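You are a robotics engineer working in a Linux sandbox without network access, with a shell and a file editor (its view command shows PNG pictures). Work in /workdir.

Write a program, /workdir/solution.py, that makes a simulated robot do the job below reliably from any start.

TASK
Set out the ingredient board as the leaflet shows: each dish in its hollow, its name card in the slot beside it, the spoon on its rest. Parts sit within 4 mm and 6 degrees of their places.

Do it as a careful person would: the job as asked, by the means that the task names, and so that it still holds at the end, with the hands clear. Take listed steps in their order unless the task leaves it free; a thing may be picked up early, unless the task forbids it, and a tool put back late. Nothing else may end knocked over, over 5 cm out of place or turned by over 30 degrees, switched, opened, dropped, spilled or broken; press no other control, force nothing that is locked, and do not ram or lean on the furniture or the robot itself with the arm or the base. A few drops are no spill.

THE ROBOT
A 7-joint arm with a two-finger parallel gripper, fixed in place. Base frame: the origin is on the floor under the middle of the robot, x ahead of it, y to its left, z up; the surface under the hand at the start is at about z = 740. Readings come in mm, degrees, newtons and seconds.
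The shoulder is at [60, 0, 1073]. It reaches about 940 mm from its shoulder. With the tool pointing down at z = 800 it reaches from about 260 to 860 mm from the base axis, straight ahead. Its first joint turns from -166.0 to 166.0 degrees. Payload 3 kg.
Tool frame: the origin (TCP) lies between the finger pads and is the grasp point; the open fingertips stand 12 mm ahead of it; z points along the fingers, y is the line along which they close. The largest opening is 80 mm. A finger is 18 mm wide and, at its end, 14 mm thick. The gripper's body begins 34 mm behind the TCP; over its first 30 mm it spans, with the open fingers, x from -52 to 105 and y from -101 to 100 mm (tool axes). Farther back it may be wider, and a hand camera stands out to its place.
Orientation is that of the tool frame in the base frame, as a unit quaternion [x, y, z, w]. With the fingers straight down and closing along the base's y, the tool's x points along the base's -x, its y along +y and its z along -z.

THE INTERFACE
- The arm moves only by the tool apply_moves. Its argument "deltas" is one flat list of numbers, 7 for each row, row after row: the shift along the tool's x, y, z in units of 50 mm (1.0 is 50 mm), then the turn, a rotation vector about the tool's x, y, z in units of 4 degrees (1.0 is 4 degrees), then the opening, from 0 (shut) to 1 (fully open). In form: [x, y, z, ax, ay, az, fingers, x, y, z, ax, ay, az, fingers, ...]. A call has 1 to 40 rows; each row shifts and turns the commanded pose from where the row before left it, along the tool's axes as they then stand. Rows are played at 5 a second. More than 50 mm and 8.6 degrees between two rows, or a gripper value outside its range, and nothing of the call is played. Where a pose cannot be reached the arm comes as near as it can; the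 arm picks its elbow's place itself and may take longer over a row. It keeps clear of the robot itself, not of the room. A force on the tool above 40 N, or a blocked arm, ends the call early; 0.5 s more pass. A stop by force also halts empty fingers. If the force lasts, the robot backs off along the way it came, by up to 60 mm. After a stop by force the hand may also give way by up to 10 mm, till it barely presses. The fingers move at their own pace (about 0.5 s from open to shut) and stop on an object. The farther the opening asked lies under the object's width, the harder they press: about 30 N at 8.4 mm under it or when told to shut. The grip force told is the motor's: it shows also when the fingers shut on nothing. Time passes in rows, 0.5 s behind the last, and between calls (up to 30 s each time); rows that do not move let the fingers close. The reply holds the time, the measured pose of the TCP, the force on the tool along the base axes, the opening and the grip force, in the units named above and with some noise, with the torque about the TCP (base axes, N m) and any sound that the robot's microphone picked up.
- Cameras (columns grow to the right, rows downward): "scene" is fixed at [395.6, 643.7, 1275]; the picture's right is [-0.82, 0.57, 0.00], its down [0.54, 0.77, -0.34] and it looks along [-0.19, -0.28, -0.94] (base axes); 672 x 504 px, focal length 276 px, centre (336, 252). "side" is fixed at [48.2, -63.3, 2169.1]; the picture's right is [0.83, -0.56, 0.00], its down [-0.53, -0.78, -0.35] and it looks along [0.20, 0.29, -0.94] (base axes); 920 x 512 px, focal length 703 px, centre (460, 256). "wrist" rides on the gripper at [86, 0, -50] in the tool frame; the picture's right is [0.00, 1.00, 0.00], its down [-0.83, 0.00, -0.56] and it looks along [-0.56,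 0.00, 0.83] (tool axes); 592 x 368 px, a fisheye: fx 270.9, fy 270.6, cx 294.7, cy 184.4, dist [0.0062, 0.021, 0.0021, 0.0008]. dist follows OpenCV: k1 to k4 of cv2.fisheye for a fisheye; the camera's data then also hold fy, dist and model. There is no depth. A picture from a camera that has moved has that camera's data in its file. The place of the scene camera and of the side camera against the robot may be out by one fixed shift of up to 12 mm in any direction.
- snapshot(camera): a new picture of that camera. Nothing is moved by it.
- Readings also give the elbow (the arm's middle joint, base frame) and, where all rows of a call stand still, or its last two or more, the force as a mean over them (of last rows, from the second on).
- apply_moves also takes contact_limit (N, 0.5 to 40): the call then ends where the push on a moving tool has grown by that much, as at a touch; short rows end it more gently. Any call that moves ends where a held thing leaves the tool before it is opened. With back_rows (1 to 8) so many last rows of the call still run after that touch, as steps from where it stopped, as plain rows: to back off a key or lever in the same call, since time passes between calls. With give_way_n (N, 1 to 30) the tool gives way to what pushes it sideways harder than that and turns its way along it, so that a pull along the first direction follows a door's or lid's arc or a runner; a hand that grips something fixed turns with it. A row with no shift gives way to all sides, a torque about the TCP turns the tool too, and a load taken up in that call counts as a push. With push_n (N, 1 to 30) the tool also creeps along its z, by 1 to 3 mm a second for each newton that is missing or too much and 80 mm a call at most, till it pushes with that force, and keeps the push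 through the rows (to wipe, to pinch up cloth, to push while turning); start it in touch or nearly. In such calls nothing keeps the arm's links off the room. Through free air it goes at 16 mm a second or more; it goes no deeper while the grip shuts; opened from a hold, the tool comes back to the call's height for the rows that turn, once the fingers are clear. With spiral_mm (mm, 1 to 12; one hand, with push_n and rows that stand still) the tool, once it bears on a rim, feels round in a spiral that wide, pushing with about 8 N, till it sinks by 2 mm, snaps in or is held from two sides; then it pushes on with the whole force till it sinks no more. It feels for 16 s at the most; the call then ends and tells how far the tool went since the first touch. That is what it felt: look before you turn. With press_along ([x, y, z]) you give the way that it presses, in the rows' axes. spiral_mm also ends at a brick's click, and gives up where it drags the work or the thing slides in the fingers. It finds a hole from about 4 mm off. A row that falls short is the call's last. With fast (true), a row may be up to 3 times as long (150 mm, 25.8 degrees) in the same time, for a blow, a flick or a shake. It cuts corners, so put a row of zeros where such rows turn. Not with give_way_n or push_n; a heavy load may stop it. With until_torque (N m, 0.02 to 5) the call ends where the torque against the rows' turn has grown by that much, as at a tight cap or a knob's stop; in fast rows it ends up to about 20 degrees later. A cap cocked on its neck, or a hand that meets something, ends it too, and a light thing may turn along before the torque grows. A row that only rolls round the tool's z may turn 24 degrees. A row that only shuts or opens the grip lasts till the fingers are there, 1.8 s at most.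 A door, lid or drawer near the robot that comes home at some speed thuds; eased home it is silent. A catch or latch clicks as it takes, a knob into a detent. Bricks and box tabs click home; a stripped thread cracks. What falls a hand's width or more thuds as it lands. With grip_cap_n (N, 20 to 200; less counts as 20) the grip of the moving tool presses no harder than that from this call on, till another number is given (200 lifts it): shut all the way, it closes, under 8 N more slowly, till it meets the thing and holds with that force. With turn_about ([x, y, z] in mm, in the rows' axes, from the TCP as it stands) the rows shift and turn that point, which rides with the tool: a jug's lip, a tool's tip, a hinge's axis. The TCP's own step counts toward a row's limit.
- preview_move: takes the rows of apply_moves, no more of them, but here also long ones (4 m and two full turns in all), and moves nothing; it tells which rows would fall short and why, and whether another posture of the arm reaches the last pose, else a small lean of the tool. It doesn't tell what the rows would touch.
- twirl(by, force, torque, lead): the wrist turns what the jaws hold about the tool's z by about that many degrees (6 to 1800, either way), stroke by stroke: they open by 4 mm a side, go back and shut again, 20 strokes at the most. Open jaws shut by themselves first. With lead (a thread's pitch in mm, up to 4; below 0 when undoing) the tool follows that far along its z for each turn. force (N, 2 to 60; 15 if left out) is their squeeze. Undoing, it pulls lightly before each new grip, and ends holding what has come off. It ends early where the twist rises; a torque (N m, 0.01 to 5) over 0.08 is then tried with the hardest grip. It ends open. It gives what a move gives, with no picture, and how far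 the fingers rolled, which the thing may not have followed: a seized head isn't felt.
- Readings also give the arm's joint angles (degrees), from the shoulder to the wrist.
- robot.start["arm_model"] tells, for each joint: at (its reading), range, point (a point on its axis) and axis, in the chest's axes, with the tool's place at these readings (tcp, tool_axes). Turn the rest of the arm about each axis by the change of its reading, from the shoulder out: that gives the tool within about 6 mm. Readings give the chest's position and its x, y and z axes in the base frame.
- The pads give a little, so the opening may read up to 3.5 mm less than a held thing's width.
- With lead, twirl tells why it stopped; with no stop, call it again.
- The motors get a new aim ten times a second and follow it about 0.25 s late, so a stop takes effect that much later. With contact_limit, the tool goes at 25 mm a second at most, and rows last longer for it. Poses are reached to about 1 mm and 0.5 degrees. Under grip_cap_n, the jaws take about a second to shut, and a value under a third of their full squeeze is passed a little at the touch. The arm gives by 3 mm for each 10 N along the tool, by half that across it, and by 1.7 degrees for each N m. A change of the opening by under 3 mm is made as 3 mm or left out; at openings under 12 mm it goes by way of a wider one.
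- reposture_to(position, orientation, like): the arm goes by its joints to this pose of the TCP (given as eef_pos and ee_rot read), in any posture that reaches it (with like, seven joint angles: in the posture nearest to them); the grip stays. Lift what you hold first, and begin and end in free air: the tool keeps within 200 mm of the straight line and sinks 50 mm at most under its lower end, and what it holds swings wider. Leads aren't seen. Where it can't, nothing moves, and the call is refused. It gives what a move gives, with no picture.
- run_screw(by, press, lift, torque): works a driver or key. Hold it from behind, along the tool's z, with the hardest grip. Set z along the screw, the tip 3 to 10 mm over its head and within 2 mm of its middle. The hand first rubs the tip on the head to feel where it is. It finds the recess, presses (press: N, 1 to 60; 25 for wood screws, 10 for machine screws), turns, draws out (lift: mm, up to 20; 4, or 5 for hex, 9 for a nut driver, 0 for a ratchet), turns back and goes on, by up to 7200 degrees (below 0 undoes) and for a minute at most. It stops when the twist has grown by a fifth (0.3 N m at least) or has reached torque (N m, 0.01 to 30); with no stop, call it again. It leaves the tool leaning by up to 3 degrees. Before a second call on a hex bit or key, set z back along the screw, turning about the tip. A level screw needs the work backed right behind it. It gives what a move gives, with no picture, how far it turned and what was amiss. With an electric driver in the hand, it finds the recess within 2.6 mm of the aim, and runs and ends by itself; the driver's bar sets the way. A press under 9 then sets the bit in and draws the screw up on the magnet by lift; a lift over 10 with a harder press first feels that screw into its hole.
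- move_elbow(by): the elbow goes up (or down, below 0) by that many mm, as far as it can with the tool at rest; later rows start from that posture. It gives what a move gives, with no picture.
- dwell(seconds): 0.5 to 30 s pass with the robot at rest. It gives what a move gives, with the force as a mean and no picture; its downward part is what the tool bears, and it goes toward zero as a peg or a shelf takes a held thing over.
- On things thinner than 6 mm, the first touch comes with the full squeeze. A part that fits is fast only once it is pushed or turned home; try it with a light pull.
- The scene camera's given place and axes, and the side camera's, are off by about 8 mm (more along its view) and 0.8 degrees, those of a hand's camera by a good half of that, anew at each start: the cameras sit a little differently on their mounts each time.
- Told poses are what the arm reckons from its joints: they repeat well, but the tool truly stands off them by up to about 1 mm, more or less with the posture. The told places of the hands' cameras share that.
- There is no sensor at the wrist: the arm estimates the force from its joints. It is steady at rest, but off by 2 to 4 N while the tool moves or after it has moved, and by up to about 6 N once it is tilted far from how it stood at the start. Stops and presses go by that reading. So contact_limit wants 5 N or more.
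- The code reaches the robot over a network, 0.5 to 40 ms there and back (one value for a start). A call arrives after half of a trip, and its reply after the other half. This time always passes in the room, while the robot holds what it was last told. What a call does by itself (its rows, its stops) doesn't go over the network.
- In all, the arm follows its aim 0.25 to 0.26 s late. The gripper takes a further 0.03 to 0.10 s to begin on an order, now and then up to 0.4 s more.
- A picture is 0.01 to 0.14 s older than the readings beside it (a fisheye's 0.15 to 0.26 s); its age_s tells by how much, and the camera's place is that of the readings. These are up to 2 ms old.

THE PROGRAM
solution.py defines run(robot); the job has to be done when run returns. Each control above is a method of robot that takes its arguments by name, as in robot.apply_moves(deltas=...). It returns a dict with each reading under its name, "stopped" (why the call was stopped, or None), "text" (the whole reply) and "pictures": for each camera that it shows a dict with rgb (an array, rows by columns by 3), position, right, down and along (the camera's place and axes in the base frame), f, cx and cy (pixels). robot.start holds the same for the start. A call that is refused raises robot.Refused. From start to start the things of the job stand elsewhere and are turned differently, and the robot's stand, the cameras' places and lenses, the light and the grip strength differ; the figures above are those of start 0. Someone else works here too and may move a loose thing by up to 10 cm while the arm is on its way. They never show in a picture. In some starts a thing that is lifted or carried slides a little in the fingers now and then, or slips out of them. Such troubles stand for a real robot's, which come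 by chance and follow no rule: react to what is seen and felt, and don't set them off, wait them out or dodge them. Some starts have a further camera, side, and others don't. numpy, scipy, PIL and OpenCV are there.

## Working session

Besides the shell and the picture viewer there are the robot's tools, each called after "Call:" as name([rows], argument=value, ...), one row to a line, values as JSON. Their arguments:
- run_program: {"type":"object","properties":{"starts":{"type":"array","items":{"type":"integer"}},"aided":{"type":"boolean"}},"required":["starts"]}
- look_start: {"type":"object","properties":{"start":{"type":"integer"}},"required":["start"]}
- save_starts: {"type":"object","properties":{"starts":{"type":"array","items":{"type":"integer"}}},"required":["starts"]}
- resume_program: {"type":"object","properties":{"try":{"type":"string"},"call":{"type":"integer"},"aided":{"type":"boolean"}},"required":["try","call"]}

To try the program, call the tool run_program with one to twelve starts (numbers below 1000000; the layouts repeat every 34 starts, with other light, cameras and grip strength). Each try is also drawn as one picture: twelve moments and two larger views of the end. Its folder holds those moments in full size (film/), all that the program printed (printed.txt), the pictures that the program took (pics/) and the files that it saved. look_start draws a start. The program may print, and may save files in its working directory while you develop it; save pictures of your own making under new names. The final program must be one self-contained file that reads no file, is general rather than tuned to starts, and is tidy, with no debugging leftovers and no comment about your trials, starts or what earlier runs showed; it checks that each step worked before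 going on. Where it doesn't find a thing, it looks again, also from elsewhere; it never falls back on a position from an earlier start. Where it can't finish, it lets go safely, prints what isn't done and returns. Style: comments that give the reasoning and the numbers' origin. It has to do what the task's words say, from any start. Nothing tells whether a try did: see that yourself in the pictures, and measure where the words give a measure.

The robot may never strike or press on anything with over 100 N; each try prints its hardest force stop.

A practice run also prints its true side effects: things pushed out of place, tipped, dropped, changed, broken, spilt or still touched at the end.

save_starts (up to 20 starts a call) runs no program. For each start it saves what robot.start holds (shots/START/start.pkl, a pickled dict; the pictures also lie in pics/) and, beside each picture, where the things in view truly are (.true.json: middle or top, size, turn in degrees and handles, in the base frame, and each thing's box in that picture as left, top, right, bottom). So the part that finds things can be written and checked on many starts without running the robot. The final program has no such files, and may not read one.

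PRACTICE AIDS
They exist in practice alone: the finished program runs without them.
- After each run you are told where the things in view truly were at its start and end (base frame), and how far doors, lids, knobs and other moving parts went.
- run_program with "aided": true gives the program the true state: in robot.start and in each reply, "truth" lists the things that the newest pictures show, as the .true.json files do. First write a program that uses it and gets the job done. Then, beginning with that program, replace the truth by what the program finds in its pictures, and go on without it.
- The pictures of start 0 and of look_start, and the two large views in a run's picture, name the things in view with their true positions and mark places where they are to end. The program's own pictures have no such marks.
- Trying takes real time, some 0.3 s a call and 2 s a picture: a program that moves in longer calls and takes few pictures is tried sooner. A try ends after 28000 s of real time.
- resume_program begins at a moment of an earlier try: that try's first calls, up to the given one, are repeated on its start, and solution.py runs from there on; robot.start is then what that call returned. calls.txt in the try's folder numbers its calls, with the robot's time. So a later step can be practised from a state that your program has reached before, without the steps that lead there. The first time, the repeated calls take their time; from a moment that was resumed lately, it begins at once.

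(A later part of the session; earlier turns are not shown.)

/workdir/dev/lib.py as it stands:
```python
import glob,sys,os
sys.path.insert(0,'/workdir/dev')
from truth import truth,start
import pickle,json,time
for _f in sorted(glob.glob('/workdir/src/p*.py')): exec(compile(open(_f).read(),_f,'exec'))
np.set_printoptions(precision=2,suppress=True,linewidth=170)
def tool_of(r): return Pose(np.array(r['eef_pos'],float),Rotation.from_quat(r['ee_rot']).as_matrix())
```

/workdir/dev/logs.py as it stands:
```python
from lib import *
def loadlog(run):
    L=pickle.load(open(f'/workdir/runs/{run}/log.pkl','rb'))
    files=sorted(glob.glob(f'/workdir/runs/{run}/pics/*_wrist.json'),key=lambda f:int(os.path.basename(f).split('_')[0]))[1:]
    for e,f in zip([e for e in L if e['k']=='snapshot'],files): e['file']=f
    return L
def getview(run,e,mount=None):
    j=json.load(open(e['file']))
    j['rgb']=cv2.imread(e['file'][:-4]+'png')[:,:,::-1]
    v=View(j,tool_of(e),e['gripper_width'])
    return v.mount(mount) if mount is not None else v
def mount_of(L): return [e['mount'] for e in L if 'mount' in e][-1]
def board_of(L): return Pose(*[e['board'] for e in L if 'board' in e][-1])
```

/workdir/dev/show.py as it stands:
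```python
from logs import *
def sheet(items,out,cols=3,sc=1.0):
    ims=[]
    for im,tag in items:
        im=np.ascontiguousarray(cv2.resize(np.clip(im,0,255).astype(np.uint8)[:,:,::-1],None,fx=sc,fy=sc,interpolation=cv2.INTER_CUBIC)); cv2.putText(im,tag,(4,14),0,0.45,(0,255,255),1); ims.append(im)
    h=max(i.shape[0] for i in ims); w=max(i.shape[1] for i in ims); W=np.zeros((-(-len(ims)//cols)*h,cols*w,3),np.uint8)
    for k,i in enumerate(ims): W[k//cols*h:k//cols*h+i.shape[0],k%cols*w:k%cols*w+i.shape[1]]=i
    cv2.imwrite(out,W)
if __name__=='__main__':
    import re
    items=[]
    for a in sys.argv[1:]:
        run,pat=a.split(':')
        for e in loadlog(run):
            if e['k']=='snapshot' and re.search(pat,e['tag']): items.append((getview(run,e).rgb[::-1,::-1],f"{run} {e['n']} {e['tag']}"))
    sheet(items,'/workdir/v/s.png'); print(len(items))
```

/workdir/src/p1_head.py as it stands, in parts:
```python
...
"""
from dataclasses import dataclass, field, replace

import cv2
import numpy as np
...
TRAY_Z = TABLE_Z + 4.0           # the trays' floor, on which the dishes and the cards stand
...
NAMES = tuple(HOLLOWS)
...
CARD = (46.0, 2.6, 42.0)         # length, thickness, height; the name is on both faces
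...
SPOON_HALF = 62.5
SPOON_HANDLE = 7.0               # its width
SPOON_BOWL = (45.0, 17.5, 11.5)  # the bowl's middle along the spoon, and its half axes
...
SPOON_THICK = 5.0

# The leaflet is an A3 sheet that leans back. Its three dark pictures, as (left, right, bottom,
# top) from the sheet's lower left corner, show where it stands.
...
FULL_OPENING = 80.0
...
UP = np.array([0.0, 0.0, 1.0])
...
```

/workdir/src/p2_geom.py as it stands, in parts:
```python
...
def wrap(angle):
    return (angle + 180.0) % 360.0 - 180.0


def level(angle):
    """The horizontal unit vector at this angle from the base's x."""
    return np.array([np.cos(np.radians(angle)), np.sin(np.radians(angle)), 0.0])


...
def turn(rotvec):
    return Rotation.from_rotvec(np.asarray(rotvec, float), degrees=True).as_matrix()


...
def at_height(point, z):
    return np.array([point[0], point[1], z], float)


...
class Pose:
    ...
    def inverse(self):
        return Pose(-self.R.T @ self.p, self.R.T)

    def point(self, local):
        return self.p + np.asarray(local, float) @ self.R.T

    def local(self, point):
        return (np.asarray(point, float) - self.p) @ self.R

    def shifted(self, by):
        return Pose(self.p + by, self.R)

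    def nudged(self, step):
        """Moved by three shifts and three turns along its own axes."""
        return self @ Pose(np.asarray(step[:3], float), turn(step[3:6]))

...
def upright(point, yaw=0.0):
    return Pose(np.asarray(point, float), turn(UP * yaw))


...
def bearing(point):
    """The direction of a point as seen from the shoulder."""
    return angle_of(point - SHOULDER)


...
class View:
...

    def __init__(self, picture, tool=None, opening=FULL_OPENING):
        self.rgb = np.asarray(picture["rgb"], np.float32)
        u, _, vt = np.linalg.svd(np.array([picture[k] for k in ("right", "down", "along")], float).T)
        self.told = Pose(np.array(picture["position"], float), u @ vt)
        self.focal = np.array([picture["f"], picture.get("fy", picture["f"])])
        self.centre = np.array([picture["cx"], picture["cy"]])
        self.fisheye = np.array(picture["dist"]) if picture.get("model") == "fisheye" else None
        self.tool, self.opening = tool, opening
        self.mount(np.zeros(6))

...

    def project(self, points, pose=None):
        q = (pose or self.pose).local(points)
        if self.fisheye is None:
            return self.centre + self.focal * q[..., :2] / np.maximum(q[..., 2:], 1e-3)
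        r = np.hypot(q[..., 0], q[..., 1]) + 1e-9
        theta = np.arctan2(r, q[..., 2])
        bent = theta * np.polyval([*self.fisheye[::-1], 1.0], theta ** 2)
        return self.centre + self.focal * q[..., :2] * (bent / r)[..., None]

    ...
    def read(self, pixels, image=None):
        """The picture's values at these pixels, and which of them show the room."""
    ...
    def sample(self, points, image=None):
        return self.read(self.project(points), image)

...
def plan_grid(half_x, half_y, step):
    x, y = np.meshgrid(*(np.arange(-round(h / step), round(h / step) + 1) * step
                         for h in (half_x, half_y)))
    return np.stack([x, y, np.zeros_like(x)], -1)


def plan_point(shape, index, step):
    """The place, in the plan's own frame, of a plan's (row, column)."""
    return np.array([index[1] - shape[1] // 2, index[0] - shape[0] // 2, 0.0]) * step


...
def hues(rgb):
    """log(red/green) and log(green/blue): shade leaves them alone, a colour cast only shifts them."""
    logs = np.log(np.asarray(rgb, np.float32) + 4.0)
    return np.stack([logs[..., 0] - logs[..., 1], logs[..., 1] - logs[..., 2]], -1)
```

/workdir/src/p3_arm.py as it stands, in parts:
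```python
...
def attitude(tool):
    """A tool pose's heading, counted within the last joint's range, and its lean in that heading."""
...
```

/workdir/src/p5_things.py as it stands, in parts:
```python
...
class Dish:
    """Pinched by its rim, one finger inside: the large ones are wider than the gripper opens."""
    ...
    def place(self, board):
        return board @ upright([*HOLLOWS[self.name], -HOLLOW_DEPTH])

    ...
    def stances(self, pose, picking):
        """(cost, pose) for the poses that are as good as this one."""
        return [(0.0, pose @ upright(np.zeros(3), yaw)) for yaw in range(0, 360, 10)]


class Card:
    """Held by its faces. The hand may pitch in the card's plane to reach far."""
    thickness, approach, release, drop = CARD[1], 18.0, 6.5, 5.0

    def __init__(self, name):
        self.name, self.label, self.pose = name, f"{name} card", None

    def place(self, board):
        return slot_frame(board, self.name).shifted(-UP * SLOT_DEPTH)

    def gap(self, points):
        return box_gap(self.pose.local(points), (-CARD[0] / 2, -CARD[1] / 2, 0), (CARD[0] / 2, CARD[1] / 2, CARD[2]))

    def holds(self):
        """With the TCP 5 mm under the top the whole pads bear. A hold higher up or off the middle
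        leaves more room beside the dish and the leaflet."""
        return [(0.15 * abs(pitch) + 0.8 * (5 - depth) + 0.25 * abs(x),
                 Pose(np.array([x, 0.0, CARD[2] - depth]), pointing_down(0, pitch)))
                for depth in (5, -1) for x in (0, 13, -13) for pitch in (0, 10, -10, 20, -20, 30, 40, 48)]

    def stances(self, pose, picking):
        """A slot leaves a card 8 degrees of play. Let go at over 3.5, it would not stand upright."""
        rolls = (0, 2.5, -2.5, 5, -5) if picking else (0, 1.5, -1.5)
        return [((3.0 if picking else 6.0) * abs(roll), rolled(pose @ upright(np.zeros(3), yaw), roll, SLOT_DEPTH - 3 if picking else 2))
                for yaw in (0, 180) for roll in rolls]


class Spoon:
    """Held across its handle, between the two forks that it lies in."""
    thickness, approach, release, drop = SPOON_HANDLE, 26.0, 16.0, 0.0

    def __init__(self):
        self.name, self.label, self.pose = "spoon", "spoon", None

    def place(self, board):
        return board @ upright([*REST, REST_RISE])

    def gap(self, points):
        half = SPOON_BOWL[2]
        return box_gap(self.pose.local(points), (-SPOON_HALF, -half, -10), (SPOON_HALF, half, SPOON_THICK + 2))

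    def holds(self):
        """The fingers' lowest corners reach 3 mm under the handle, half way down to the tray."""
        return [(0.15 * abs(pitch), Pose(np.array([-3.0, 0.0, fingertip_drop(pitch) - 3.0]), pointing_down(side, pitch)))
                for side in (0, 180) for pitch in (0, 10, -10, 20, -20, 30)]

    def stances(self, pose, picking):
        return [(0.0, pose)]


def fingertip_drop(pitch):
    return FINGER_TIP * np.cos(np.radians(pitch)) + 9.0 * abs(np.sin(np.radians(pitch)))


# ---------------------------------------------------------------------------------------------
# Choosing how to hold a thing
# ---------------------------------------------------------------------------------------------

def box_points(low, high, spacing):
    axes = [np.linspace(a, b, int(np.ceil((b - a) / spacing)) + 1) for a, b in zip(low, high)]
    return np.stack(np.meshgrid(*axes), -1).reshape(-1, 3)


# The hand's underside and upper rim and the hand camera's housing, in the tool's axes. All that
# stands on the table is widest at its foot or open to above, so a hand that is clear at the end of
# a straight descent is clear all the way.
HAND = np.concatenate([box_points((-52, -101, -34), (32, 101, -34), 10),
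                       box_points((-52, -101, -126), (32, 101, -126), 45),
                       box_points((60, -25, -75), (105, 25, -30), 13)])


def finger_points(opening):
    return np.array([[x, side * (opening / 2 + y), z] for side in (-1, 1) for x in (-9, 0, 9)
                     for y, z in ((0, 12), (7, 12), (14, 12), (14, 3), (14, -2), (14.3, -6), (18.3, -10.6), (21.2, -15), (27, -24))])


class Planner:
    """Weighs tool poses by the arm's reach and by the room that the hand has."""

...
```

View /workdir/v/s.png

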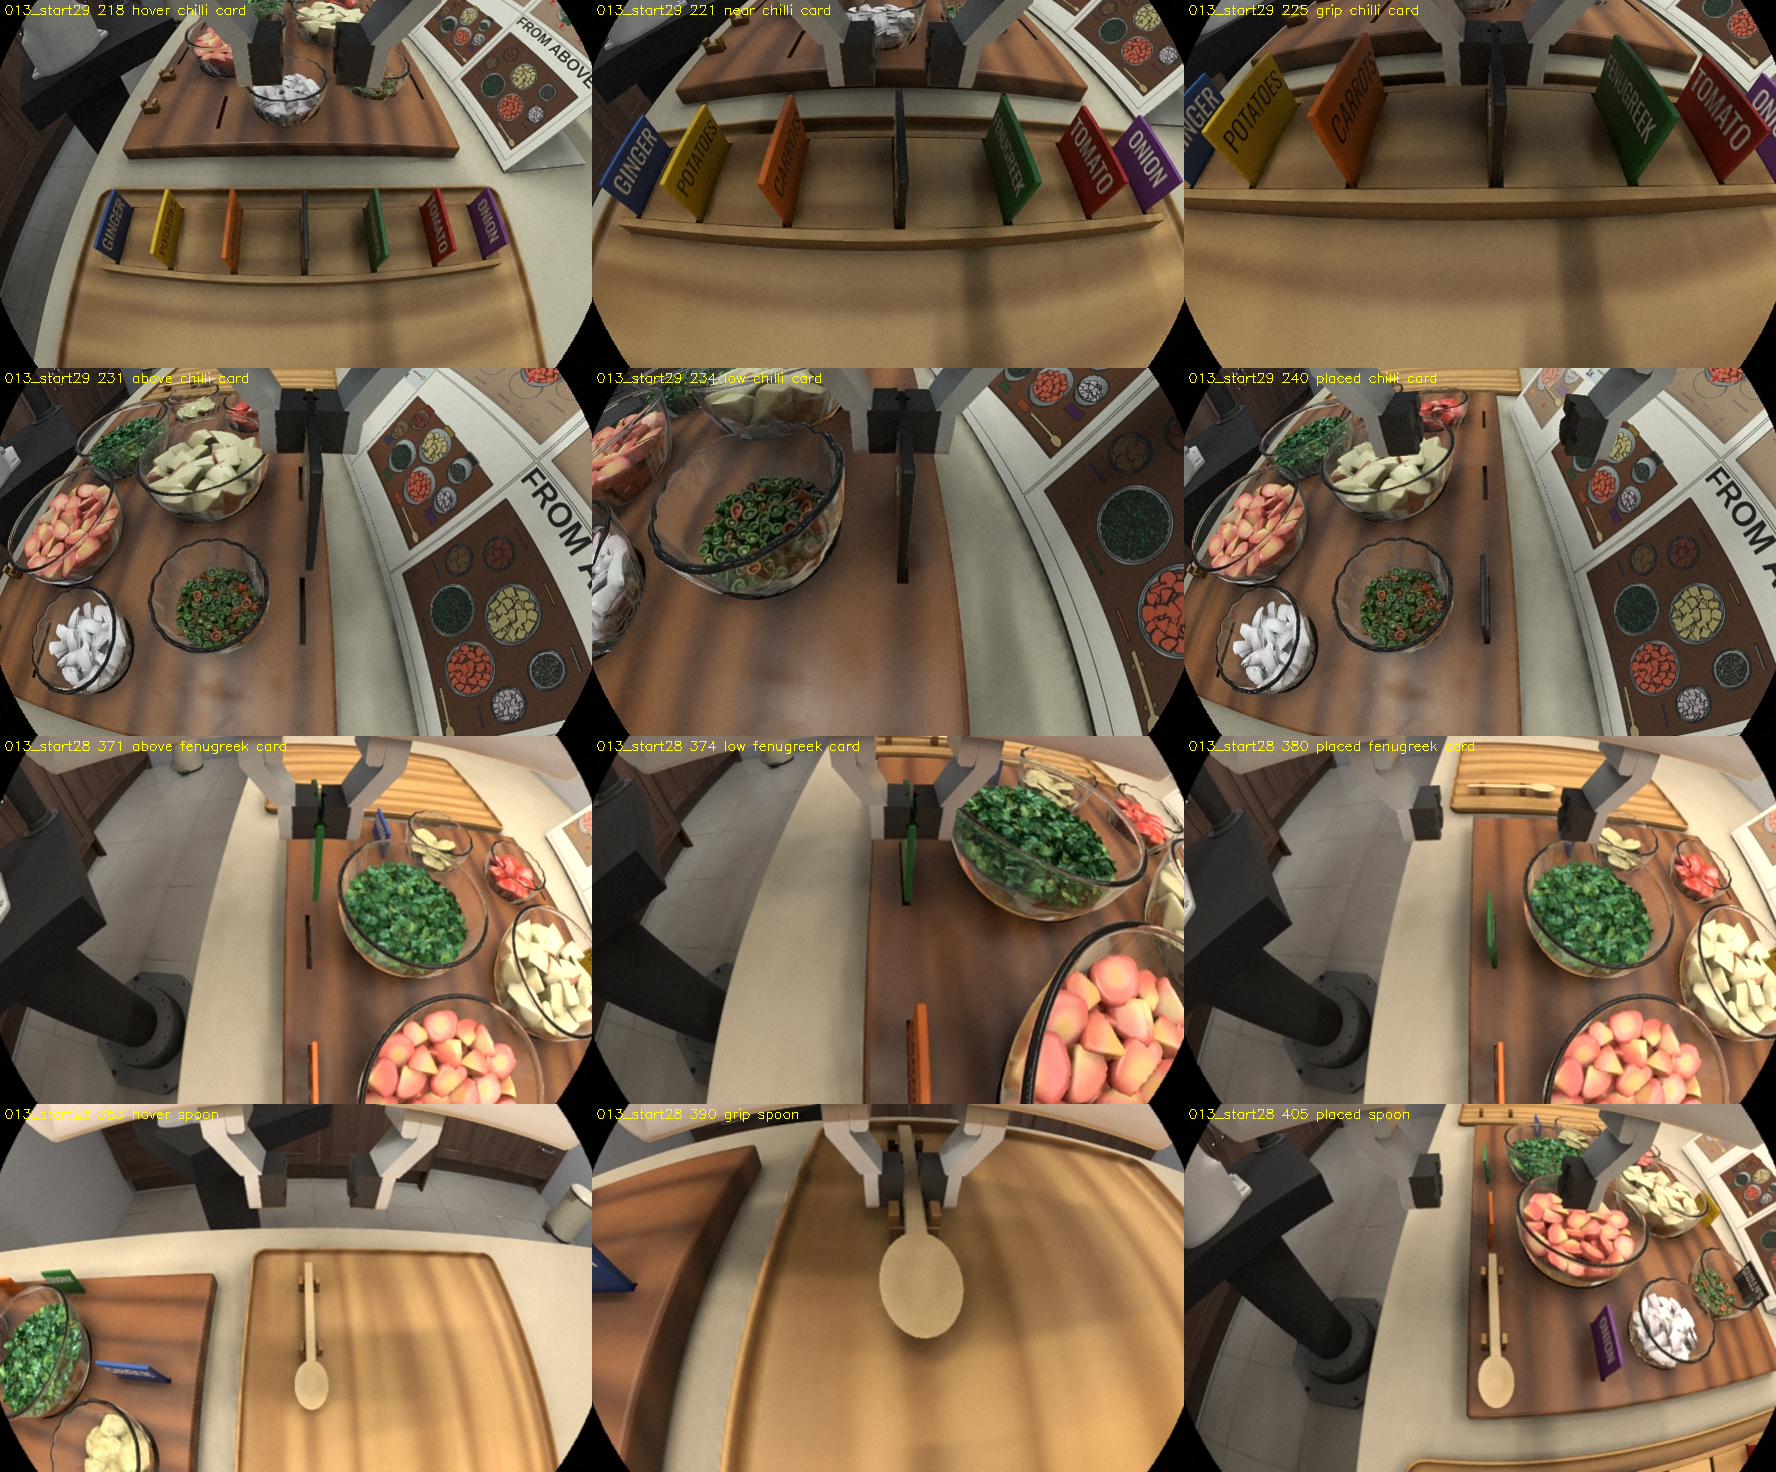

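```bash
cd /workdir; cat > src/p4b_outline.py <<'E'


# ---------------------------------------------------------------------------------------------
# Seeing the loose things: a rough place from a plan view, then a fit of the outline
# ---------------------------------------------------------------------------------------------

def likeness(hue, first, second, tolerance):
    """1 for a hue on the line between two hues, falling off over the tolerance beside it."""
    first, way = np.array(first, np.float32), np.subtract(second, first, dtype=np.float32)
    along = np.clip((hue - first) @ way / max(way @ way, 1e-9), 0, 1)
    apart = np.linalg.norm(hue - first - along[..., None] * way, axis=-1)
    return (1.0 / (1.0 + (apart / tolerance) ** 4)).astype(np.float32)


def merged_plan(views, images, frame, half, step):
    """The mean of the views' images, laid onto a frame's xy plane; 0 where no view sees it."""
    plans = [view.plan(frame, *half, step, image) for view, image in zip(views, images)]
    count = sum(seen.astype(np.float32) for _, seen in plans)
    return sum(values * seen for values, seen in plans) / np.maximum(count, 1)


def matched(plan, inside, outside):
    """The plan's mean under one mask less its mean under another, at each place."""
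    kernel = inside / inside.sum() - outside / max(outside.sum(), 1)
    return cv2.filter2D(plan, -1, kernel.astype(np.float32), borderType=cv2.BORDER_CONSTANT)


def best_places(scores, yaws, frame, step, count):
    """The highest peaks of score plans, one plan for each yaw, as poses at least 25 mm apart."""
    scores = np.asarray(scores)
    score, which = scores.max(0), scores.argmax(0)
    peaks = np.argwhere((score == ndimage.maximum_filter(score, int(50 / step))) & (score > 0))
    peaks = sorted(map(tuple, peaks), key=lambda index: -score[index])[:count]
    return [frame @ upright(plan_point(score.shape, index, step), yaws[which[index]]) for index in peaks]


def dark_line(profiles):
    """How clearly a dark line 3 mm wide lies at each place along brightness profiles."""
    smooth = ndimage.gaussian_filter1d(profiles, 0.6 / PROFILE_STEP, axis=1)
    side = int(3.0 / PROFILE_STEP)
    depth = np.minimum(np.roll(smooth, side, 1), np.roll(smooth, -side, 1)) - smooth
    return np.tanh(np.maximum(depth - 0.03, 0) / 0.45)


def colour_edge(profiles):
    """How clearly a colour ends, going outward, at each place along profiles of its likeness."""
    return np.maximum(-ndimage.gaussian_filter1d(profiles, 0.8 / PROFILE_STEP, axis=1, order=1), -0.03) * 8.0


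@dataclass
class Sighting:
    pose: Pose
    support: float               # the mean clearness of the outline where it is in view, 0 to 1
    share: float                 # of the outline that is in view


def fit_outline(thing, views, pose, spread, pivot=None, hidden=0.0):
    """Move a pose till the thing's outline lies best on what the views show.

    spread is how far the pose may be out: three shifts and three turns in the axes of pivot, which
    is the thing's own frame if left out. The outline's lowest part, up to hidden, is not used.
    Profiles are read across the outline once a round, and many small moves are scored on them.
    """
    pivot, spread = pivot or pose, np.asarray(spread, float)
    start, move, random = pivot.inverse() @ pose, np.zeros(6), np.random.default_rng(0)
    images = [thing.image(view) for view in views]
    places = np.arange(-18, 18.01, PROFILE_STEP)
    for scales in ((1.0, 1.0, 0.5, 0.25), (0.25, 0.12, 0.06), (0.06, 0.03, 0.015)):
        frame = pivot.nudged(move)
        pose, clearness, levers, total = frame @ start, [], [], 0
        for view, image in zip(views, images):
            points, along, outward = thing.outline(pose.local(view.pose.p))
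            used = points[:, 2] >= hidden
            points, along, outward = pose.point(points[used]), along[used] @ pose.R.T, outward[used] @ pose.R.T
            across = np.cross(along, points - view.pose.p)
            across *= (np.where((across * outward).sum(1) < 0, -1, 1) / np.linalg.norm(across, axis=1))[:, None]
            profiles, seen = view.sample(points[:, None] + places[:, None] * across[:, None], image)
            seen = ndimage.minimum_filter1d(seen, int(5 / PROFILE_STEP), axis=1)
            kept = seen[:, len(places) // 2]
            clearness.append((thing.edge(profiles) * seen)[kept])
            levers.append(np.hstack([across @ frame.R, np.radians(np.cross(points - frame.p, across) @ frame.R)])[kept])
            total += len(points)
        clearness, levers = np.concatenate(clearness), np.concatenate(levers)
        if len(levers) < 6:
            return Sighting(pose, 0.0, 0.0)
        change, rows = np.zeros(6), np.arange(len(levers))
        for scale in scales:
            trials = change + np.vstack([np.zeros(6), random.normal(size=(700, 6)) * spread * scale])
            index = np.clip(trials @ levers.T, -15, 15) / PROFILE_STEP + len(places) // 2
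            low, part = index.astype(int), index % 1
            support = (clearness[rows, low] * (1 - part) + clearness[rows, low + 1] * part).mean(1)
            best = np.argmax(support - 0.006 * (((move + trials) / np.maximum(spread, 1e-9)) ** 2).sum(1))
            change = trials[best]
        move = move + change
    return Sighting(pivot.nudged(move) @ start, float(support[best]), len(levers) / total)
E
python - <<'E'
p='/workdir/src/p1_head.py'; s=open(p).read()
s=s.replace('''# The leaflet is an A3''','''# Colours as hues (see hues) less the board's own, which takes out the light's and camera's cast.
FOOD_HUES = {"tomato": (0.51, -0.08), "potato": (-0.23, 0.01), "chilli": (-0.33, 0.24),
             "ginger": (-0.26, 0.09), "onion": (-0.27, -0.23), "fenugreek": (-0.78, 0.24),
             "carrot": (0.14, 0.02)}
# A card's top edge, lit from above, its face, lit by the wood round it, and the spread about them.
CARD_HUES = {"tomato": ((0.55, -0.15), (0.95, 0.15), 0.27), "potato": ((-0.1, 0.7), (0.07, 1.6), 0.24),
             "chilli": ((-0.28, -0.2), (-0.05, 0.1), 0.25), "ginger": ((-0.58, -0.68), (-0.3, -0.42), 0.27),
             "onion": ((0.1, -0.7), (0.45, -0.85), 0.36), "fenugreek": ((-0.8, 0.24), (-0.56, 0.5), 0.28),
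             "carrot": ((0.3, 0.36), (0.5, 1.1), 0.22)}
SPOON_HUES = ((-0.18, 0.02), (-0.15, 0.08), 0.065)
PROFILE_STEP = 0.25              # between the samples of a profile across an outline

# The leaflet is an A3''')
open(p,'w').write(s)
p='/workdir/src/p2_geom.py'; s=open(p).read()
s=s.replace('''    def __init__(self, picture, tool=None, opening=FULL_OPENING):''','''    def __init__(self, picture, tool=None, opening=FULL_OPENING, board_hue=(0.0, 0.0)):''')
s=s.replace('''        self.tool, self.opening = tool, opening
''','''        self.tool, self.opening, self.board_hue = tool, opening, np.float32(board_hue)
''')
s=s.replace('''    def project(self, points, pose=None):''','''    @cached_property
    def shade(self):
        """The logarithm of the brightness."""
        return np.log(self.rgb.max(-1) + 6.0)

    @cached_property
    def hue(self):
        return hues(cv2.GaussianBlur(self.rgb, (0, 0), 0.7)) - self.board_hue

    def project(self, points, pose=None):''')
open(p,'w').write(s)
p='/workdir/src/p1_head.py'; s=open(p).read()
s=s.replace("from dataclasses import dataclass, field, replace\n","from dataclasses import dataclass\nfrom functools import cached_property\n")
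open(p,'w').write(s)
p='/workdir/src/p5_things.py'; s=open(p).read()
s=s.replace('''        return [(0.0, pose @ upright(np.zeros(3), yaw)) for yaw in range(0, 360, 10)]
''','''        return [(0.0, pose @ upright(np.zeros(3), yaw)) for yaw in range(0, 360, 10)]

    edge = staticmethod(dark_line)

    def image(self, view):
        return view.shade

    def outline(self, camera):
        """Points on the outline as a camera at this place sees it, its direction and its outside."""
        outward = np.array([level(angle) for angle in range(0, 360, 5)])
        return outward * self.size.line_radius + UP * self.size.line_height, np.cross(UP, outward), outward

    def colour_miss(self, views, pose):
        """How far the hue in the middle of a dish at this pose is from that of its food."""
        disc = plan_grid(30, 30, 3).reshape(-1, 3)
        disc = disc[np.linalg.norm(disc, axis=1) < 0.45 * self.size.radius] + UP * self.size.height / 2
        samples = np.concatenate([rgb[seen] for rgb, seen in (view.sample(pose.point(disc)) for view in views)])
        if len(samples) < 15:
            return np.inf
        return float(np.linalg.norm(hues(samples.mean(0)) - views[0].board_hue - FOOD_HUES[self.name]))

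    def candidates(self, views, area, half):
        """Poses where there is food of this colour, in pieces, with a dark ring round it."""
        step, size = 2.5, self.size
        radius = np.linalg.norm(plan_grid(70, 70, step), axis=-1)
        middle, apart = radius < 0.5 * size.radius, np.abs(radius - size.line_radius)
        dark = [np.minimum(cv2.morphologyEx(view.shade, cv2.MORPH_BLACKHAT, np.ones((9, 9))), 0.6) for view in views]
        rim, food = (area.shifted(UP * height) for height in (size.line_height, size.height / 2))
        ring = matched(merged_plan(views, dark, rim, half, step), apart < 2, (apart > 3.5) & (apart < 6.5))
        pieces = matched(merged_plan(views, dark, food, half, step), middle, 0 * middle)
        rgb = np.stack([matched(merged_plan(views, [view.rgb[..., k] for view in views], food, half, step),
                                middle, 0 * middle) for k in range(3)], -1)
        colour = likeness(hues(np.maximum(rgb, 0)) - views[0].board_hue, *[FOOD_HUES[self.name]] * 2, 0.13)
        return best_places([colour * (np.maximum(ring, 0) + 0.3 * np.minimum(pieces, 0.12))], [0], area, step, 3)
''')
s=s.replace('''                for yaw in (0, 180) for roll in rolls]
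''','''                for yaw in (0, 180) for roll in rolls]

    edge = staticmethod(colour_edge)

    def image(self, view):
        image = likeness(view.hue, *CARD_HUES[self.name])
        if self.name == "chilli":    # the black one: at most half as bright as the wood round it
            around = cv2.blur(cv2.dilate(cv2.blur(view.shade, (5, 5)), np.ones((31, 31))), (31, 31))
            image = image * np.clip((around - view.shade - 0.45) / 0.4, 0, 1)
        return image

    def outline(self, camera):
        """The card's edges that lie between a face turned to the camera and one turned away."""
        half, axes = np.array(CARD) / 2, np.eye(3)
        camera, rows = camera - UP * half[2], []
        for k, (i, j) in enumerate(((1, 2), (0, 2), (0, 1))):
            for a, b in ((1, 1), (1, -1), (-1, 1), (-1, -1)):
                if (a * camera[i] > half[i]) != (b * camera[j] > half[j]):
                    outward = a * axes[i] + b * axes[j]
                    # The short edges count thrice: seen edge-on, they alone fix where the card ends.
                    for t in np.linspace(-0.9, 0.9, 12) if k != 1 else (-0.2, 0.0, 0.2):
                        rows.append(((outward + t * axes[k] + UP) * half, axes[k], outward))
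        return np.array(rows).transpose(1, 0, 2)

    def colour_miss(self, views, pose):
        return 0.0                   # the outline is already that of its colour

    def candidates(self, views, area, half):
        """Upright poses, square to the table, whose upper part has the card's colour."""
        step = 2.0
        x, y = np.abs(plan_grid(40, 40, step)[..., :2]).transpose(2, 0, 1)
        plan = merged_plan(views, [self.image(view) for view in views], area.shifted(UP * (CARD[2] - 3)), half, step)
        score = matched(plan, (x < 22) & (y < 3), (x > 27) & (x < 36) & (y < 6))
        return best_places([score], [0], area, step, 4)
''')
s=s.replace('''        return [(0.0, pose)]
''','''        return [(0.0, pose)]

    edge = staticmethod(colour_edge)

    def image(self, view):
        return likeness(view.hue, *SPOON_HUES)

    def outline(self, camera):
        middle, length, width = SPOON_BOWL
        rows = [([x, side * SPOON_HANDLE / 2, SPOON_THICK / 2], level(0), level(90 * side))
                for x in np.linspace(-60, 24, 18) for side in (-1, 1)]
        rows += [([-SPOON_HALF, y, SPOON_THICK / 2], level(90), level(180)) for y in (-1.5, 0, 1.5)]
        for angle in range(-150, 151, 10):
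            outward = level(angle) / [length, width, 1]
            rows.append((level(angle) * [length, width, 0] + [middle, 0, SPOON_THICK], np.cross(UP, outward), outward))
        return np.array(rows, float).transpose(1, 0, 2)

    def colour_miss(self, views, pose):
        return 0.0

    def candidates(self, views, area, half):
        step, yaws = 2.0, np.arange(0, 360, 6)
        plan = merged_plan(views, [self.image(view) for view in views], area.shifted(UP * 11), half, step)
        scores = []
        for yaw in yaws:
            x, y = (plan_grid(72, 72, step) @ turn(UP * yaw))[..., :2].transpose(2, 0, 1)
            beyond = np.minimum(np.maximum(np.abs(x) - SPOON_HALF, np.abs(y) - SPOON_HANDLE / 2),
                                (np.hypot((x - SPOON_BOWL[0]) / SPOON_BOWL[1], y / SPOON_BOWL[2]) - 1) * SPOON_BOWL[2])
            scores.append(matched(plan, beyond < 0, (beyond > 3) & (beyond < 9)))
        return best_places(scores, yaws, area, step, 3)
''')
open(p,'w').write(s)
E
cat >> dev/logs.py <<'E'
RUNS=['012_start0','013_start11','013_start4','013_start29','013_start28']
def tp(t): return upright([*t['centre'][:2],t['foot_top_z'][0]],t['yaw'])
def tname(t): return {'Dish':t.name+' portion dish','Card':t.name+' name card','Spoon':'pointing spoon'}[type(t).__name__]
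class Run:
    def __init__(s,run):
        s.name=run; s.L=loadlog(run); s.m=mount_of(s.L); s.B=board_of(s.L); s.snaps=[e for e in s.L if 'file' in e]
        s.table=s.B if s.B.R[:,1]@level(bearing(s.B.p))>0 else s.B@upright(np.zeros(3),180)
        v=getview(run,s.snaps[0],s.m); rgb,seen=v.plan(s.B,200,150,4); s.hue=np.median(hues(rgb[seen]),0)
    def view(s,e):
        v=getview(s.name,e,s.m); v.board_hue=np.float32(s.hue); return v
THINGS=[Dish(n) for n in NAMES]+[Card(n) for n in NAMES]+[Spoon()]
def draw(v,t,pose,col=(0,255,0),im=None):
    im=v.rgb.copy() if im is None else im
    for p in v.project(pose.point(t.outline(pose.local(v.pose.p))[0])):
        x,y=np.round(p).astype(int)
        if 0<=x<im.shape[1] and 0<=y<im.shape[0]: im[y,x]=col
    return im
E
cat > dev/t14.py <<'E'
from logs import *
for run in sys.argv[1:] or RUNS:
    R=Run(run); E=[e for e in R.snaps if e['tag']=='survey']; V=[R.view(e) for e in E]; print(run)
    area=upright(at_height(R.table.p,TRAY_Z),R.table.yaw)
    for t in THINGS:
        t0=time.time(); T=tp(E[-1]['T'][tname(t)]); out=''
        C=t.candidates(V,area,(600,260)); t1=time.time()
        for c in C:
            sp={'Dish':(4,4,0,0,0,0),'Card':(4,6,0,0,0,4),'Spoon':(3,3,0,0,0,4)}[type(t).__name__]
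            if isinstance(t,Spoon): c=c.shifted(UP*7)
            W=[v for v in V if np.linalg.norm((v.pose.p-c.p)[:2])<330] or V
            s=fit_outline(t,W,c,sp,hidden=13 if isinstance(t,Card) else 0)
            d=T.local(s.pose.p); ok=np.linalg.norm(d)<8
            out+=(' [%.0f→%.1f %.1f y%.1f'%(np.linalg.norm(c.p-T.p),d[0],d[1],wrap(s.pose.yaw-T.yaw)*(not isinstance(t,Dish))) if ok else ' [far')+' s%.2f/%.1f c%.2f]'%(s.support,s.share,t.colour_miss(W,s.pose))
        print('  %-14s'%t.label,'%.1f+%.1fs'%(t1-t0,time.time()-t1),out)
E
cd dev; python t14.py 012_start0 013_start11 013_start28
```

```text
012_start0
  tomato dish    0.3+0.1s  [1→-0.9 -0.2 y-0.0 s0.43/1.0 c0.02] [far s0.13/1.0 c0.29] [far s0.09/0.8 c0.40]
  potato dish    0.2+0.1s  [0→-0.6 0.4 y0.0 s0.51/0.6 c0.01] [far s0.06/1.0 c0.07] [far s0.09/0.3 c0.10]
  chilli dish    0.2+0.1s  [2→-0.9 0.2 y0.0 s0.44/1.0 c0.01] [far s0.56/1.0 c0.15] [far s0.06/0.9 c0.05]
  ginger dish    0.2+0.1s  [1→-0.4 -0.4 y0.0 s0.56/1.0 c0.02] [far s0.44/1.0 c0.15] [far s0.12/0.8 c0.07]
  onion dish     0.2+0.1s  [2→-0.6 -0.1 y-0.0 s0.50/1.0 c0.01] [far s0.17/0.2 c0.04] [far s0.03/0.8 c0.05]
  fenugreek dish 0.2+0.1s  [1→-0.5 -0.2 y-0.0 s0.53/0.9 c0.00] [far s0.51/0.6 c0.59] [far s0.07/0.9 c0.56]
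  carrot dish    0.2+0.1s  [1→0.3 0.6 y-0.0 s0.73/0.9 c0.02] [far s0.16/0.8 c0.15] [far s0.06/1.0 c0.04]
  tomato card    0.1+0.1s  [far s0.23/1.0 c0.00] [1→0.8 -0.9 y-2.0 s0.36/1.0 c0.00] [far s0.12/1.0 c0.00] [far s0.07/1.0 c0.00]
  potato card    0.1+0.1s  [1→-0.2 0.7 y1.8 s0.44/1.0 c0.00] [far s0.00/0.0 c0.00] [far s0.01/1.0 c0.00] [far s0.00/0.0 c0.00]
  chilli card    0.1+0.1s  [5→0.0 -1.1 y-1.4 s0.55/1.0 c0.00] [far s0.23/1.0 c0.00] [far s0.19/0.5 c0.00] [far s0.20/0.6 c0.00]
  ginger card    0.1+0.1s  [2→0.2 0.1 y0.5 s0.51/1.0 c0.00] [far s0.08/1.0 c0.00] [far s0.02/1.0 c0.00] [far s0.08/1.0 c0.00]
  onion card     0.1+0.1s  [1→1.6 -0.4 y-1.2 s0.40/1.0 c0.00] [far s0.10/1.0 c0.00] [far s0.00/0.7 c0.00] [far s0.00/0.7 c0.00]
  fenugreek card 0.1+0.1s  [1→0.4 -0.6 y-3.4 s0.37/1.0 c0.00] [far s0.22/1.0 c0.00] [far s0.09/1.0 c0.00] [far s0.23/1.0 c0.00]
  carrot card    0.1+0.1s  [2→0.5 -0.4 y-1.1 s0.46/1.0 c0.00] [far s0.00/0.0 c0.00] [far s0.02/1.0 c0.00] [far s0.02/1.0 c0.00]
  spoon          0.6+0.2s  [2→1.3 0.3 y0.4 s0.38/1.0 c0.00] [far s0.15/1.0 c0.00] [far s0.06/1.0 c0.00]
013_start11
  tomato dish    0.2+0.1s  [1→0.1 0.2 y0.0 s0.58/0.8 c0.04] [far s0.07/0.9 c0.18] [far s0.10/1.0 c0.33]
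  potato dish    0.2+0.1s  [2→-0.4 -0.1 y-0.0 s0.79/0.6 c0.01] [far s0.08/0.7 c0.02] [far s0.10/0.8 c0.10]
  chilli dish    0.2+0.1s  [2→-0.2 0.2 y-0.0 s0.54/0.8 c0.04] [far s0.57/1.0 c0.16] [far s0.06/0.3 c0.07]
  ginger dish    0.2+0.1s  [1→0.2 -0.9 y-0.0 s0.57/1.0 c0.01] [far s0.54/0.8 c0.17] [far s0.23/0.7 c0.09]
  onion dish     0.2+0.1s  [1→0.1 -0.4 y0.0 s0.63/1.0 c0.01] [far s0.09/0.8 c0.06] [far s0.10/0.2 c0.11]
  fenugreek dish 0.2+0.1s  [1→0.1 -0.8 y0.0 s0.53/0.5 c0.02] [far s0.79/0.6 c0.59] [far s0.16/0.5 c0.55]
  carrot dish    0.2+0.1s  [1→-1.0 -0.8 y-0.0 s0.67/1.0 c0.01] [far s0.08/0.9 c0.03] [far s0.09/0.9 c0.05]
  tomato card    0.1+0.1s  [far s0.37/0.6 c0.00] [far s0.18/1.0 c0.00] [0→1.8 -1.5 y0.3 s0.35/1.0 c0.00] [far s0.15/1.0 c0.00]
  potato card    0.1+0.1s  [1→-0.2 -0.1 y-1.2 s0.47/1.0 c0.00] [far s0.05/1.0 c0.00] [far s0.02/0.7 c0.00] [far s0.00/0.8 c0.00]
  chilli card    0.1+0.2s  [far s0.26/0.6 c0.00] [3→0.3 -1.4 y-0.6 s0.61/1.0 c0.00] [far s0.11/0.3 c0.00] [far s0.16/0.5 c0.00]
  ginger card    0.1+0.1s  [1→0.5 0.1 y0.6 s0.57/1.0 c0.00] [far s0.09/1.0 c0.00] [far s0.13/1.0 c0.00] [far s0.03/1.0 c0.00]
  onion card     0.1+0.1s  [2→-0.7 -0.7 y-0.4 s0.43/0.6 c0.00] [far s0.08/1.0 c0.00] [far s0.01/1.0 c0.00] [far s0.02/1.0 c0.00]
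  fenugreek card 0.1+0.1s  [2→-0.8 -1.0 y1.5 s0.39/1.0 c0.00] [far s0.23/0.6 c0.00] [far s0.07/0.5 c0.00] [far s0.08/0.4 c0.00]
  carrot card    0.1+0.1s  [2→0.2 0.5 y0.4 s0.50/1.0 c0.00] [far s0.00/0.0 c0.00] [far s0.00/0.0 c0.00] [far s0.10/0.6 c0.00]
  spoon          0.6+0.2s  [1→1.1 -0.8 y0.6 s0.44/1.0 c0.00] [far s0.17/1.0 c0.00] [far s0.07/1.0 c0.00]
013_start28
  tomato dish    0.3+0.1s  [1→-0.4 -1.1 y0.0 s0.52/0.9 c0.05] [far s0.06/0.9 c0.23] [far s0.16/1.0 c0.32]
  potato dish    0.2+0.0s  [1→-0.6 0.5 y-0.0 s0.66/0.3 c0.03] [far s0.06/0.4 c0.18] [far s0.04/0.5 c0.09]
  chilli dish    0.2+0.1s  [1→-0.2 -0.9 y0.0 s0.39/0.9 c0.03] [far s0.47/1.0 c0.17] [far s0.00/0.0 cinf]
  ginger dish    0.2+0.1s  [0→0.5 -0.8 y0.0 s0.47/1.0 c0.00] [far s0.39/0.9 c0.14] [far s0.32/0.4 c0.07]
  onion dish     0.2+0.1s  [2→-0.1 -1.1 y0.0 s0.50/1.0 c0.02] [far s0.09/0.8 c0.05] [far s0.05/0.8 c0.01]
  fenugreek dish 0.2+0.1s  [1→-0.0 -0.6 y0.0 s0.45/0.5 c0.02] [far s0.07/0.4 c0.04] [far s0.66/0.3 c0.57]
  carrot dish    0.2+0.1s  [1→0.3 0.8 y0.0 s0.76/1.0 c0.02] [far s0.05/0.9 c0.02] [far s0.08/0.9 c0.05]
  tomato card    0.1+0.1s  [far s0.31/0.8 c0.00] [far s0.14/1.0 c0.00] [1→2.1 -1.6 y0.7 s0.31/1.0 c0.00] [far s0.17/1.0 c0.00]
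  potato card    0.1+0.1s  [2→-0.1 0.6 y-1.9 s0.35/1.0 c0.00] [far s0.06/1.0 c0.00] [far s0.03/0.7 c0.00] [far s0.03/1.0 c0.00]
  chilli card    0.1+0.2s  [4→0.5 -2.0 y0.3 s0.55/1.0 c0.00] [far s0.17/0.2 c0.00] [far s0.13/1.0 c0.00] [far s0.20/1.0 c0.00]
  ginger card    0.1+0.1s  [0→0.3 -0.5 y-0.9 s0.55/1.0 c0.00] [far s0.11/1.0 c0.00] [far s0.15/1.0 c0.00] [far s0.02/1.0 c0.00]
  onion card     0.1+0.1s  [2→2.3 -1.9 y1.3 s0.35/0.6 c0.00] [far s0.10/1.0 c0.00] [far s0.01/1.0 c0.00] [far s0.01/1.0 c0.00]
  fenugreek card 0.1+0.1s  [2→1.9 -2.7 y-0.0 s0.33/1.0 c0.00] [far s0.22/0.6 c0.00] [far s0.05/0.7 c0.00] [far s0.06/0.5 c0.00]
  carrot card    0.1+0.1s  [5→0.3 -1.1 y1.0 s0.50/1.0 c0.00] [far s0.00/0.0 c0.00] [far s0.13/0.5 c0.00] [far s0.02/0.5 c0.00]
  spoon          0.6+0.2s  [1→0.2 -0.0 y0.4 s0.44/1.0 c0.00] [far s0.18/1.0 c0.00] [far s0.06/1.0 c0.00]
```

```bash
cd /workdir/dev; cat > t15.py <<'E'
from logs import *
from show import sheet
import collections
S=collections.defaultdict(list); rng=np.random.default_rng(1); bad=[]
for run in RUNS:
    R=Run(run)
    for e in R.snaps:
        w=e['tag'].split(' ',1)
        if w[0] not in ('hover','near','placed'): continue
        t=[t for t in THINGS if t.label==w[1]][0]; q=e['T'][tname(t)]; T=tp(q); v=R.view(e); k=type(t).__name__
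        if q['tilt']>15: continue
        g=T.nudged([*rng.normal(size=2)*1.5,0,0,0,rng.normal()*1.5])
        sp={'Dish':(3,3,0,0,0,0),'Card':(3,2,0,0,0,3),'Spoon':(3,3,0,0,0,3)}[k]; piv=None
        if k=='Card' and w[0]=='placed':
            g=t.place(R.B); sp=(1.5,0.5,0,6,0,1); piv=g.shifted(UP*5)
        s=fit_outline(t,[v],g,sp,piv,hidden=13 if k=='Card' else 0)
        c=s.pose.point(UP*(21 if k=='Card' else 0)); d=T.local(c); dy=wrap(2*(s.pose.yaw-T.yaw))/2
        if k=='Dish': d=(c-T.p)@turn(UP*attitude(v.tool)[0]); dy=0
        S[k,w[0]].append([d[0],d[1],dy,s.pose.tilt-q['tilt'],s.support,s.share])
        if max(abs(d[0]),abs(d[1]))>1.6 or abs(dy)>2 or abs(s.pose.tilt-q['tilt'])>2.5 or s.support<0.25:
            print(run,e['n'],e['tag'],d[:2],round(dy,1),round(s.pose.tilt,1),q['tilt'],round(s.support,2),round(s.share,2)); bad.append((draw(v,t,s.pose)[::-1,::-1],run+e['tag']))
for k,a in S.items(): a=np.array(a); print(k,len(a),'mean',a.mean(0),'sd',a.std(0)[:4],'min',a.min(0)[4:])
if bad: sheet(bad[:9],'/workdir/v/s.png')
E
python t15.py
```

```text
012_start0 261 hover chilli card [ 1.01 -0.92] -2.8 0.0 0 0.54 1.0
012_start0 289 near ginger card [-0.76 -0.22] -2.1 0.0 0 0.71 1.0
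012_start0 336 hover fenugreek card [ 2.69 -0.05] -0.2 0.0 0 0.65 1.0
012_start0 361 hover carrot card [0.47 0.17] 2.2 0.0 0 0.58 1.0
013_start11 233 placed chilli card [-1.95  0.2 ] 0.9 0.5 13 0.54 1.0
013_start11 236 hover potato card [ 2.2  -0.07] -1.3 0.0 0 0.56 1.0
013_start11 354 hover fenugreek card [ 2.05 -0.06] -0.2 0.0 0 0.73 1.0
013_start4 211 hover fenugreek card [ 1.07 -2.05] 3.0 0.0 6 0.6 1.0
013_start4 214 near fenugreek card [ 2.15 -2.6 ] 0.7 0.0 6 0.54 1.0
013_start4 236 hover carrot card [ 2.34 -0.07] 1.9 0.0 0 0.65 1.0
013_start4 261 hover ginger card [-5.95 -0.32] 1.8 0.0 0 0.55 1.0
013_start4 289 near onion card [2.63 0.77] 0.3 0.0 0 0.18 1.0
013_start4 311 hover tomato card [2.55 0.94] -0.6 0.0 3 0.17 1.0
013_start4 314 near tomato card [-0.83  1.98] -2.1 0.0 3 -0.0 1.0
013_start4 339 near chilli card [ 5.18 -0.12] 0.6 0.0 0 0.68 1.0
013_start4 361 hover potato card [ 2.85 -0.04] 1.2 0.0 0 0.64 1.0
013_start29 221 near chilli card [ 2.44 -0.82] -0.6 0.0 0 0.78 1.0
013_start29 240 placed chilli card [-0.25  0.96] 1.8 1.2 5 0.37 1.0
013_start29 243 hover potato card [ 2.51 -0.69] 0.8 0.0 0 0.77 1.0
013_start29 268 hover tomato card [ 2.63 -0.89] -0.4 0.0 0 0.72 1.0
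013_start29 271 near tomato card [ 2.2  -0.86] -0.7 0.0 0 0.77 1.0
013_start29 293 hover onion card [2.01 0.01] -0.3 0.0 0 0.7 1.0
013_start29 318 hover ginger card [-3.95  0.2 ] 1.5 0.0 0 0.66 1.0
013_start29 368 hover fenugreek card [ 2.31 -0.11] -0.5 0.0 0 0.75 1.0
013_start28 240 placed chilli card [-1.68  0.72] 1.5 0.8 2 0.46 1.0
013_start28 258 hover potato card [1.7  0.13] 0.4 0.0 0 0.7 1.0
013_start28 311 near ginger card [-2.03 -0.05] 0.1 0.0 0 0.85 1.0
013_start28 333 hover carrot card [-1.72  0.06] 1.3 0.0 0 0.66 1.0
013_start28 336 near carrot card [ 2.18 -0.3 ] -0.0 0.0 0 0.72 1.0
013_start28 358 hover fenugreek card [ 2.16 -0.3 ] -0.7 0.0 0 0.69 1.0
013_start28 361 near fenugreek card [ 1.91 -0.33] -0.6 0.0 0 0.7 1.0
('Dish', 'hover') 38 mean [-0.25  0.    0.    0.    0.67  1.  ] sd [0.46 0.45 0.   0.  ] min [0.49 0.82]
('Dish', 'near') 38 mean [-0.12  0.12  0.    0.    0.65  0.82] sd [0.5  0.38 0.   0.  ] min [0.41 0.33]
('Dish', 'placed') 34 mean [-0.29 -0.07  0.    0.    0.59  1.  ] sd [0.38 0.49 0.   0.  ] min [0.44 0.83]
('Card', 'hover') 34 mean [ 0.8  -0.14  0.49 -0.26  0.64  1.  ] sd [1.82 0.54 1.15 1.12] min [0.17 1.  ]
('Card', 'near') 34 mean [ 0.77 -0.23 -0.02 -0.26  0.7   1.  ] sd [1.37 0.65 0.88 1.12] min [-0.    0.97]
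('Card', 'placed') 33 mean [0.21 0.09 0.51 0.5  0.71 1.  ] sd [0.77 0.41 0.77 2.59] min [0.37 1.  ]
('Spoon', 'hover') 5 mean [ 0.04 -0.19  0.15  0.    0.7   1.  ] sd [0.41 0.41 0.18 0.  ] min [0.61 1.  ]
('Spoon', 'near') 5 mean [ 0.11 -0.21  0.18  0.    0.8   0.99] sd [0.64 0.44 0.24 0.  ] min [0.72 0.96]
('Spoon', 'placed') 5 mean [-0.05  0.09 -0.03  0.    0.75  1.  ] sd [0.61 0.28 0.37 0.  ] min [0.71 1.  ]
```

```bash
cd /workdir/dev; cat > t16.py <<'E'
from logs import *
from show import sheet
items=[]
for run,n in (('013_start11',233),('013_start29',240),('013_start28',240),('013_start4',261),('013_start4',339),('013_start29',243),('013_start29',271),('013_start4',289)):
    R=Run(run); e=[e for e in R.snaps if e['n']==n][0]; w=e['tag'].split(' ',1)
    t=[t for t in THINGS if t.label==w[1]][0]; q=e['T'][tname(t)]; T=tp(q); v=R.view(e)
    sp=(3,2,0,0,0,3); g=T; piv=None
    if w[0]=='placed': g=t.place(R.B); sp=(1.5,0.5,0,6,0,1); piv=g.shifted(UP*5)
    s=fit_outline(t,[v],g,sp,piv,hidden=13)
    c=v.project(T.point(UP*28)).astype(int); x,y=c; y=max(y,85)
    im=draw(v,t,s.pose,(255,255,255)); lk=np.repeat(t.image(v)[...,None],3,2)*255
    crop=lambda i:i[y-85:y+85,x-24:x+24][::-1,::-1]
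    items.append((np.hstack([crop(v.rgb),crop(im),crop(lk)]),f'{run[4:]} {e["tag"]} {q["tilt"]}'))
sheet(items,'/workdir/v/s.png',4,3)
E
python t16.py
```

```text
(no output)
```

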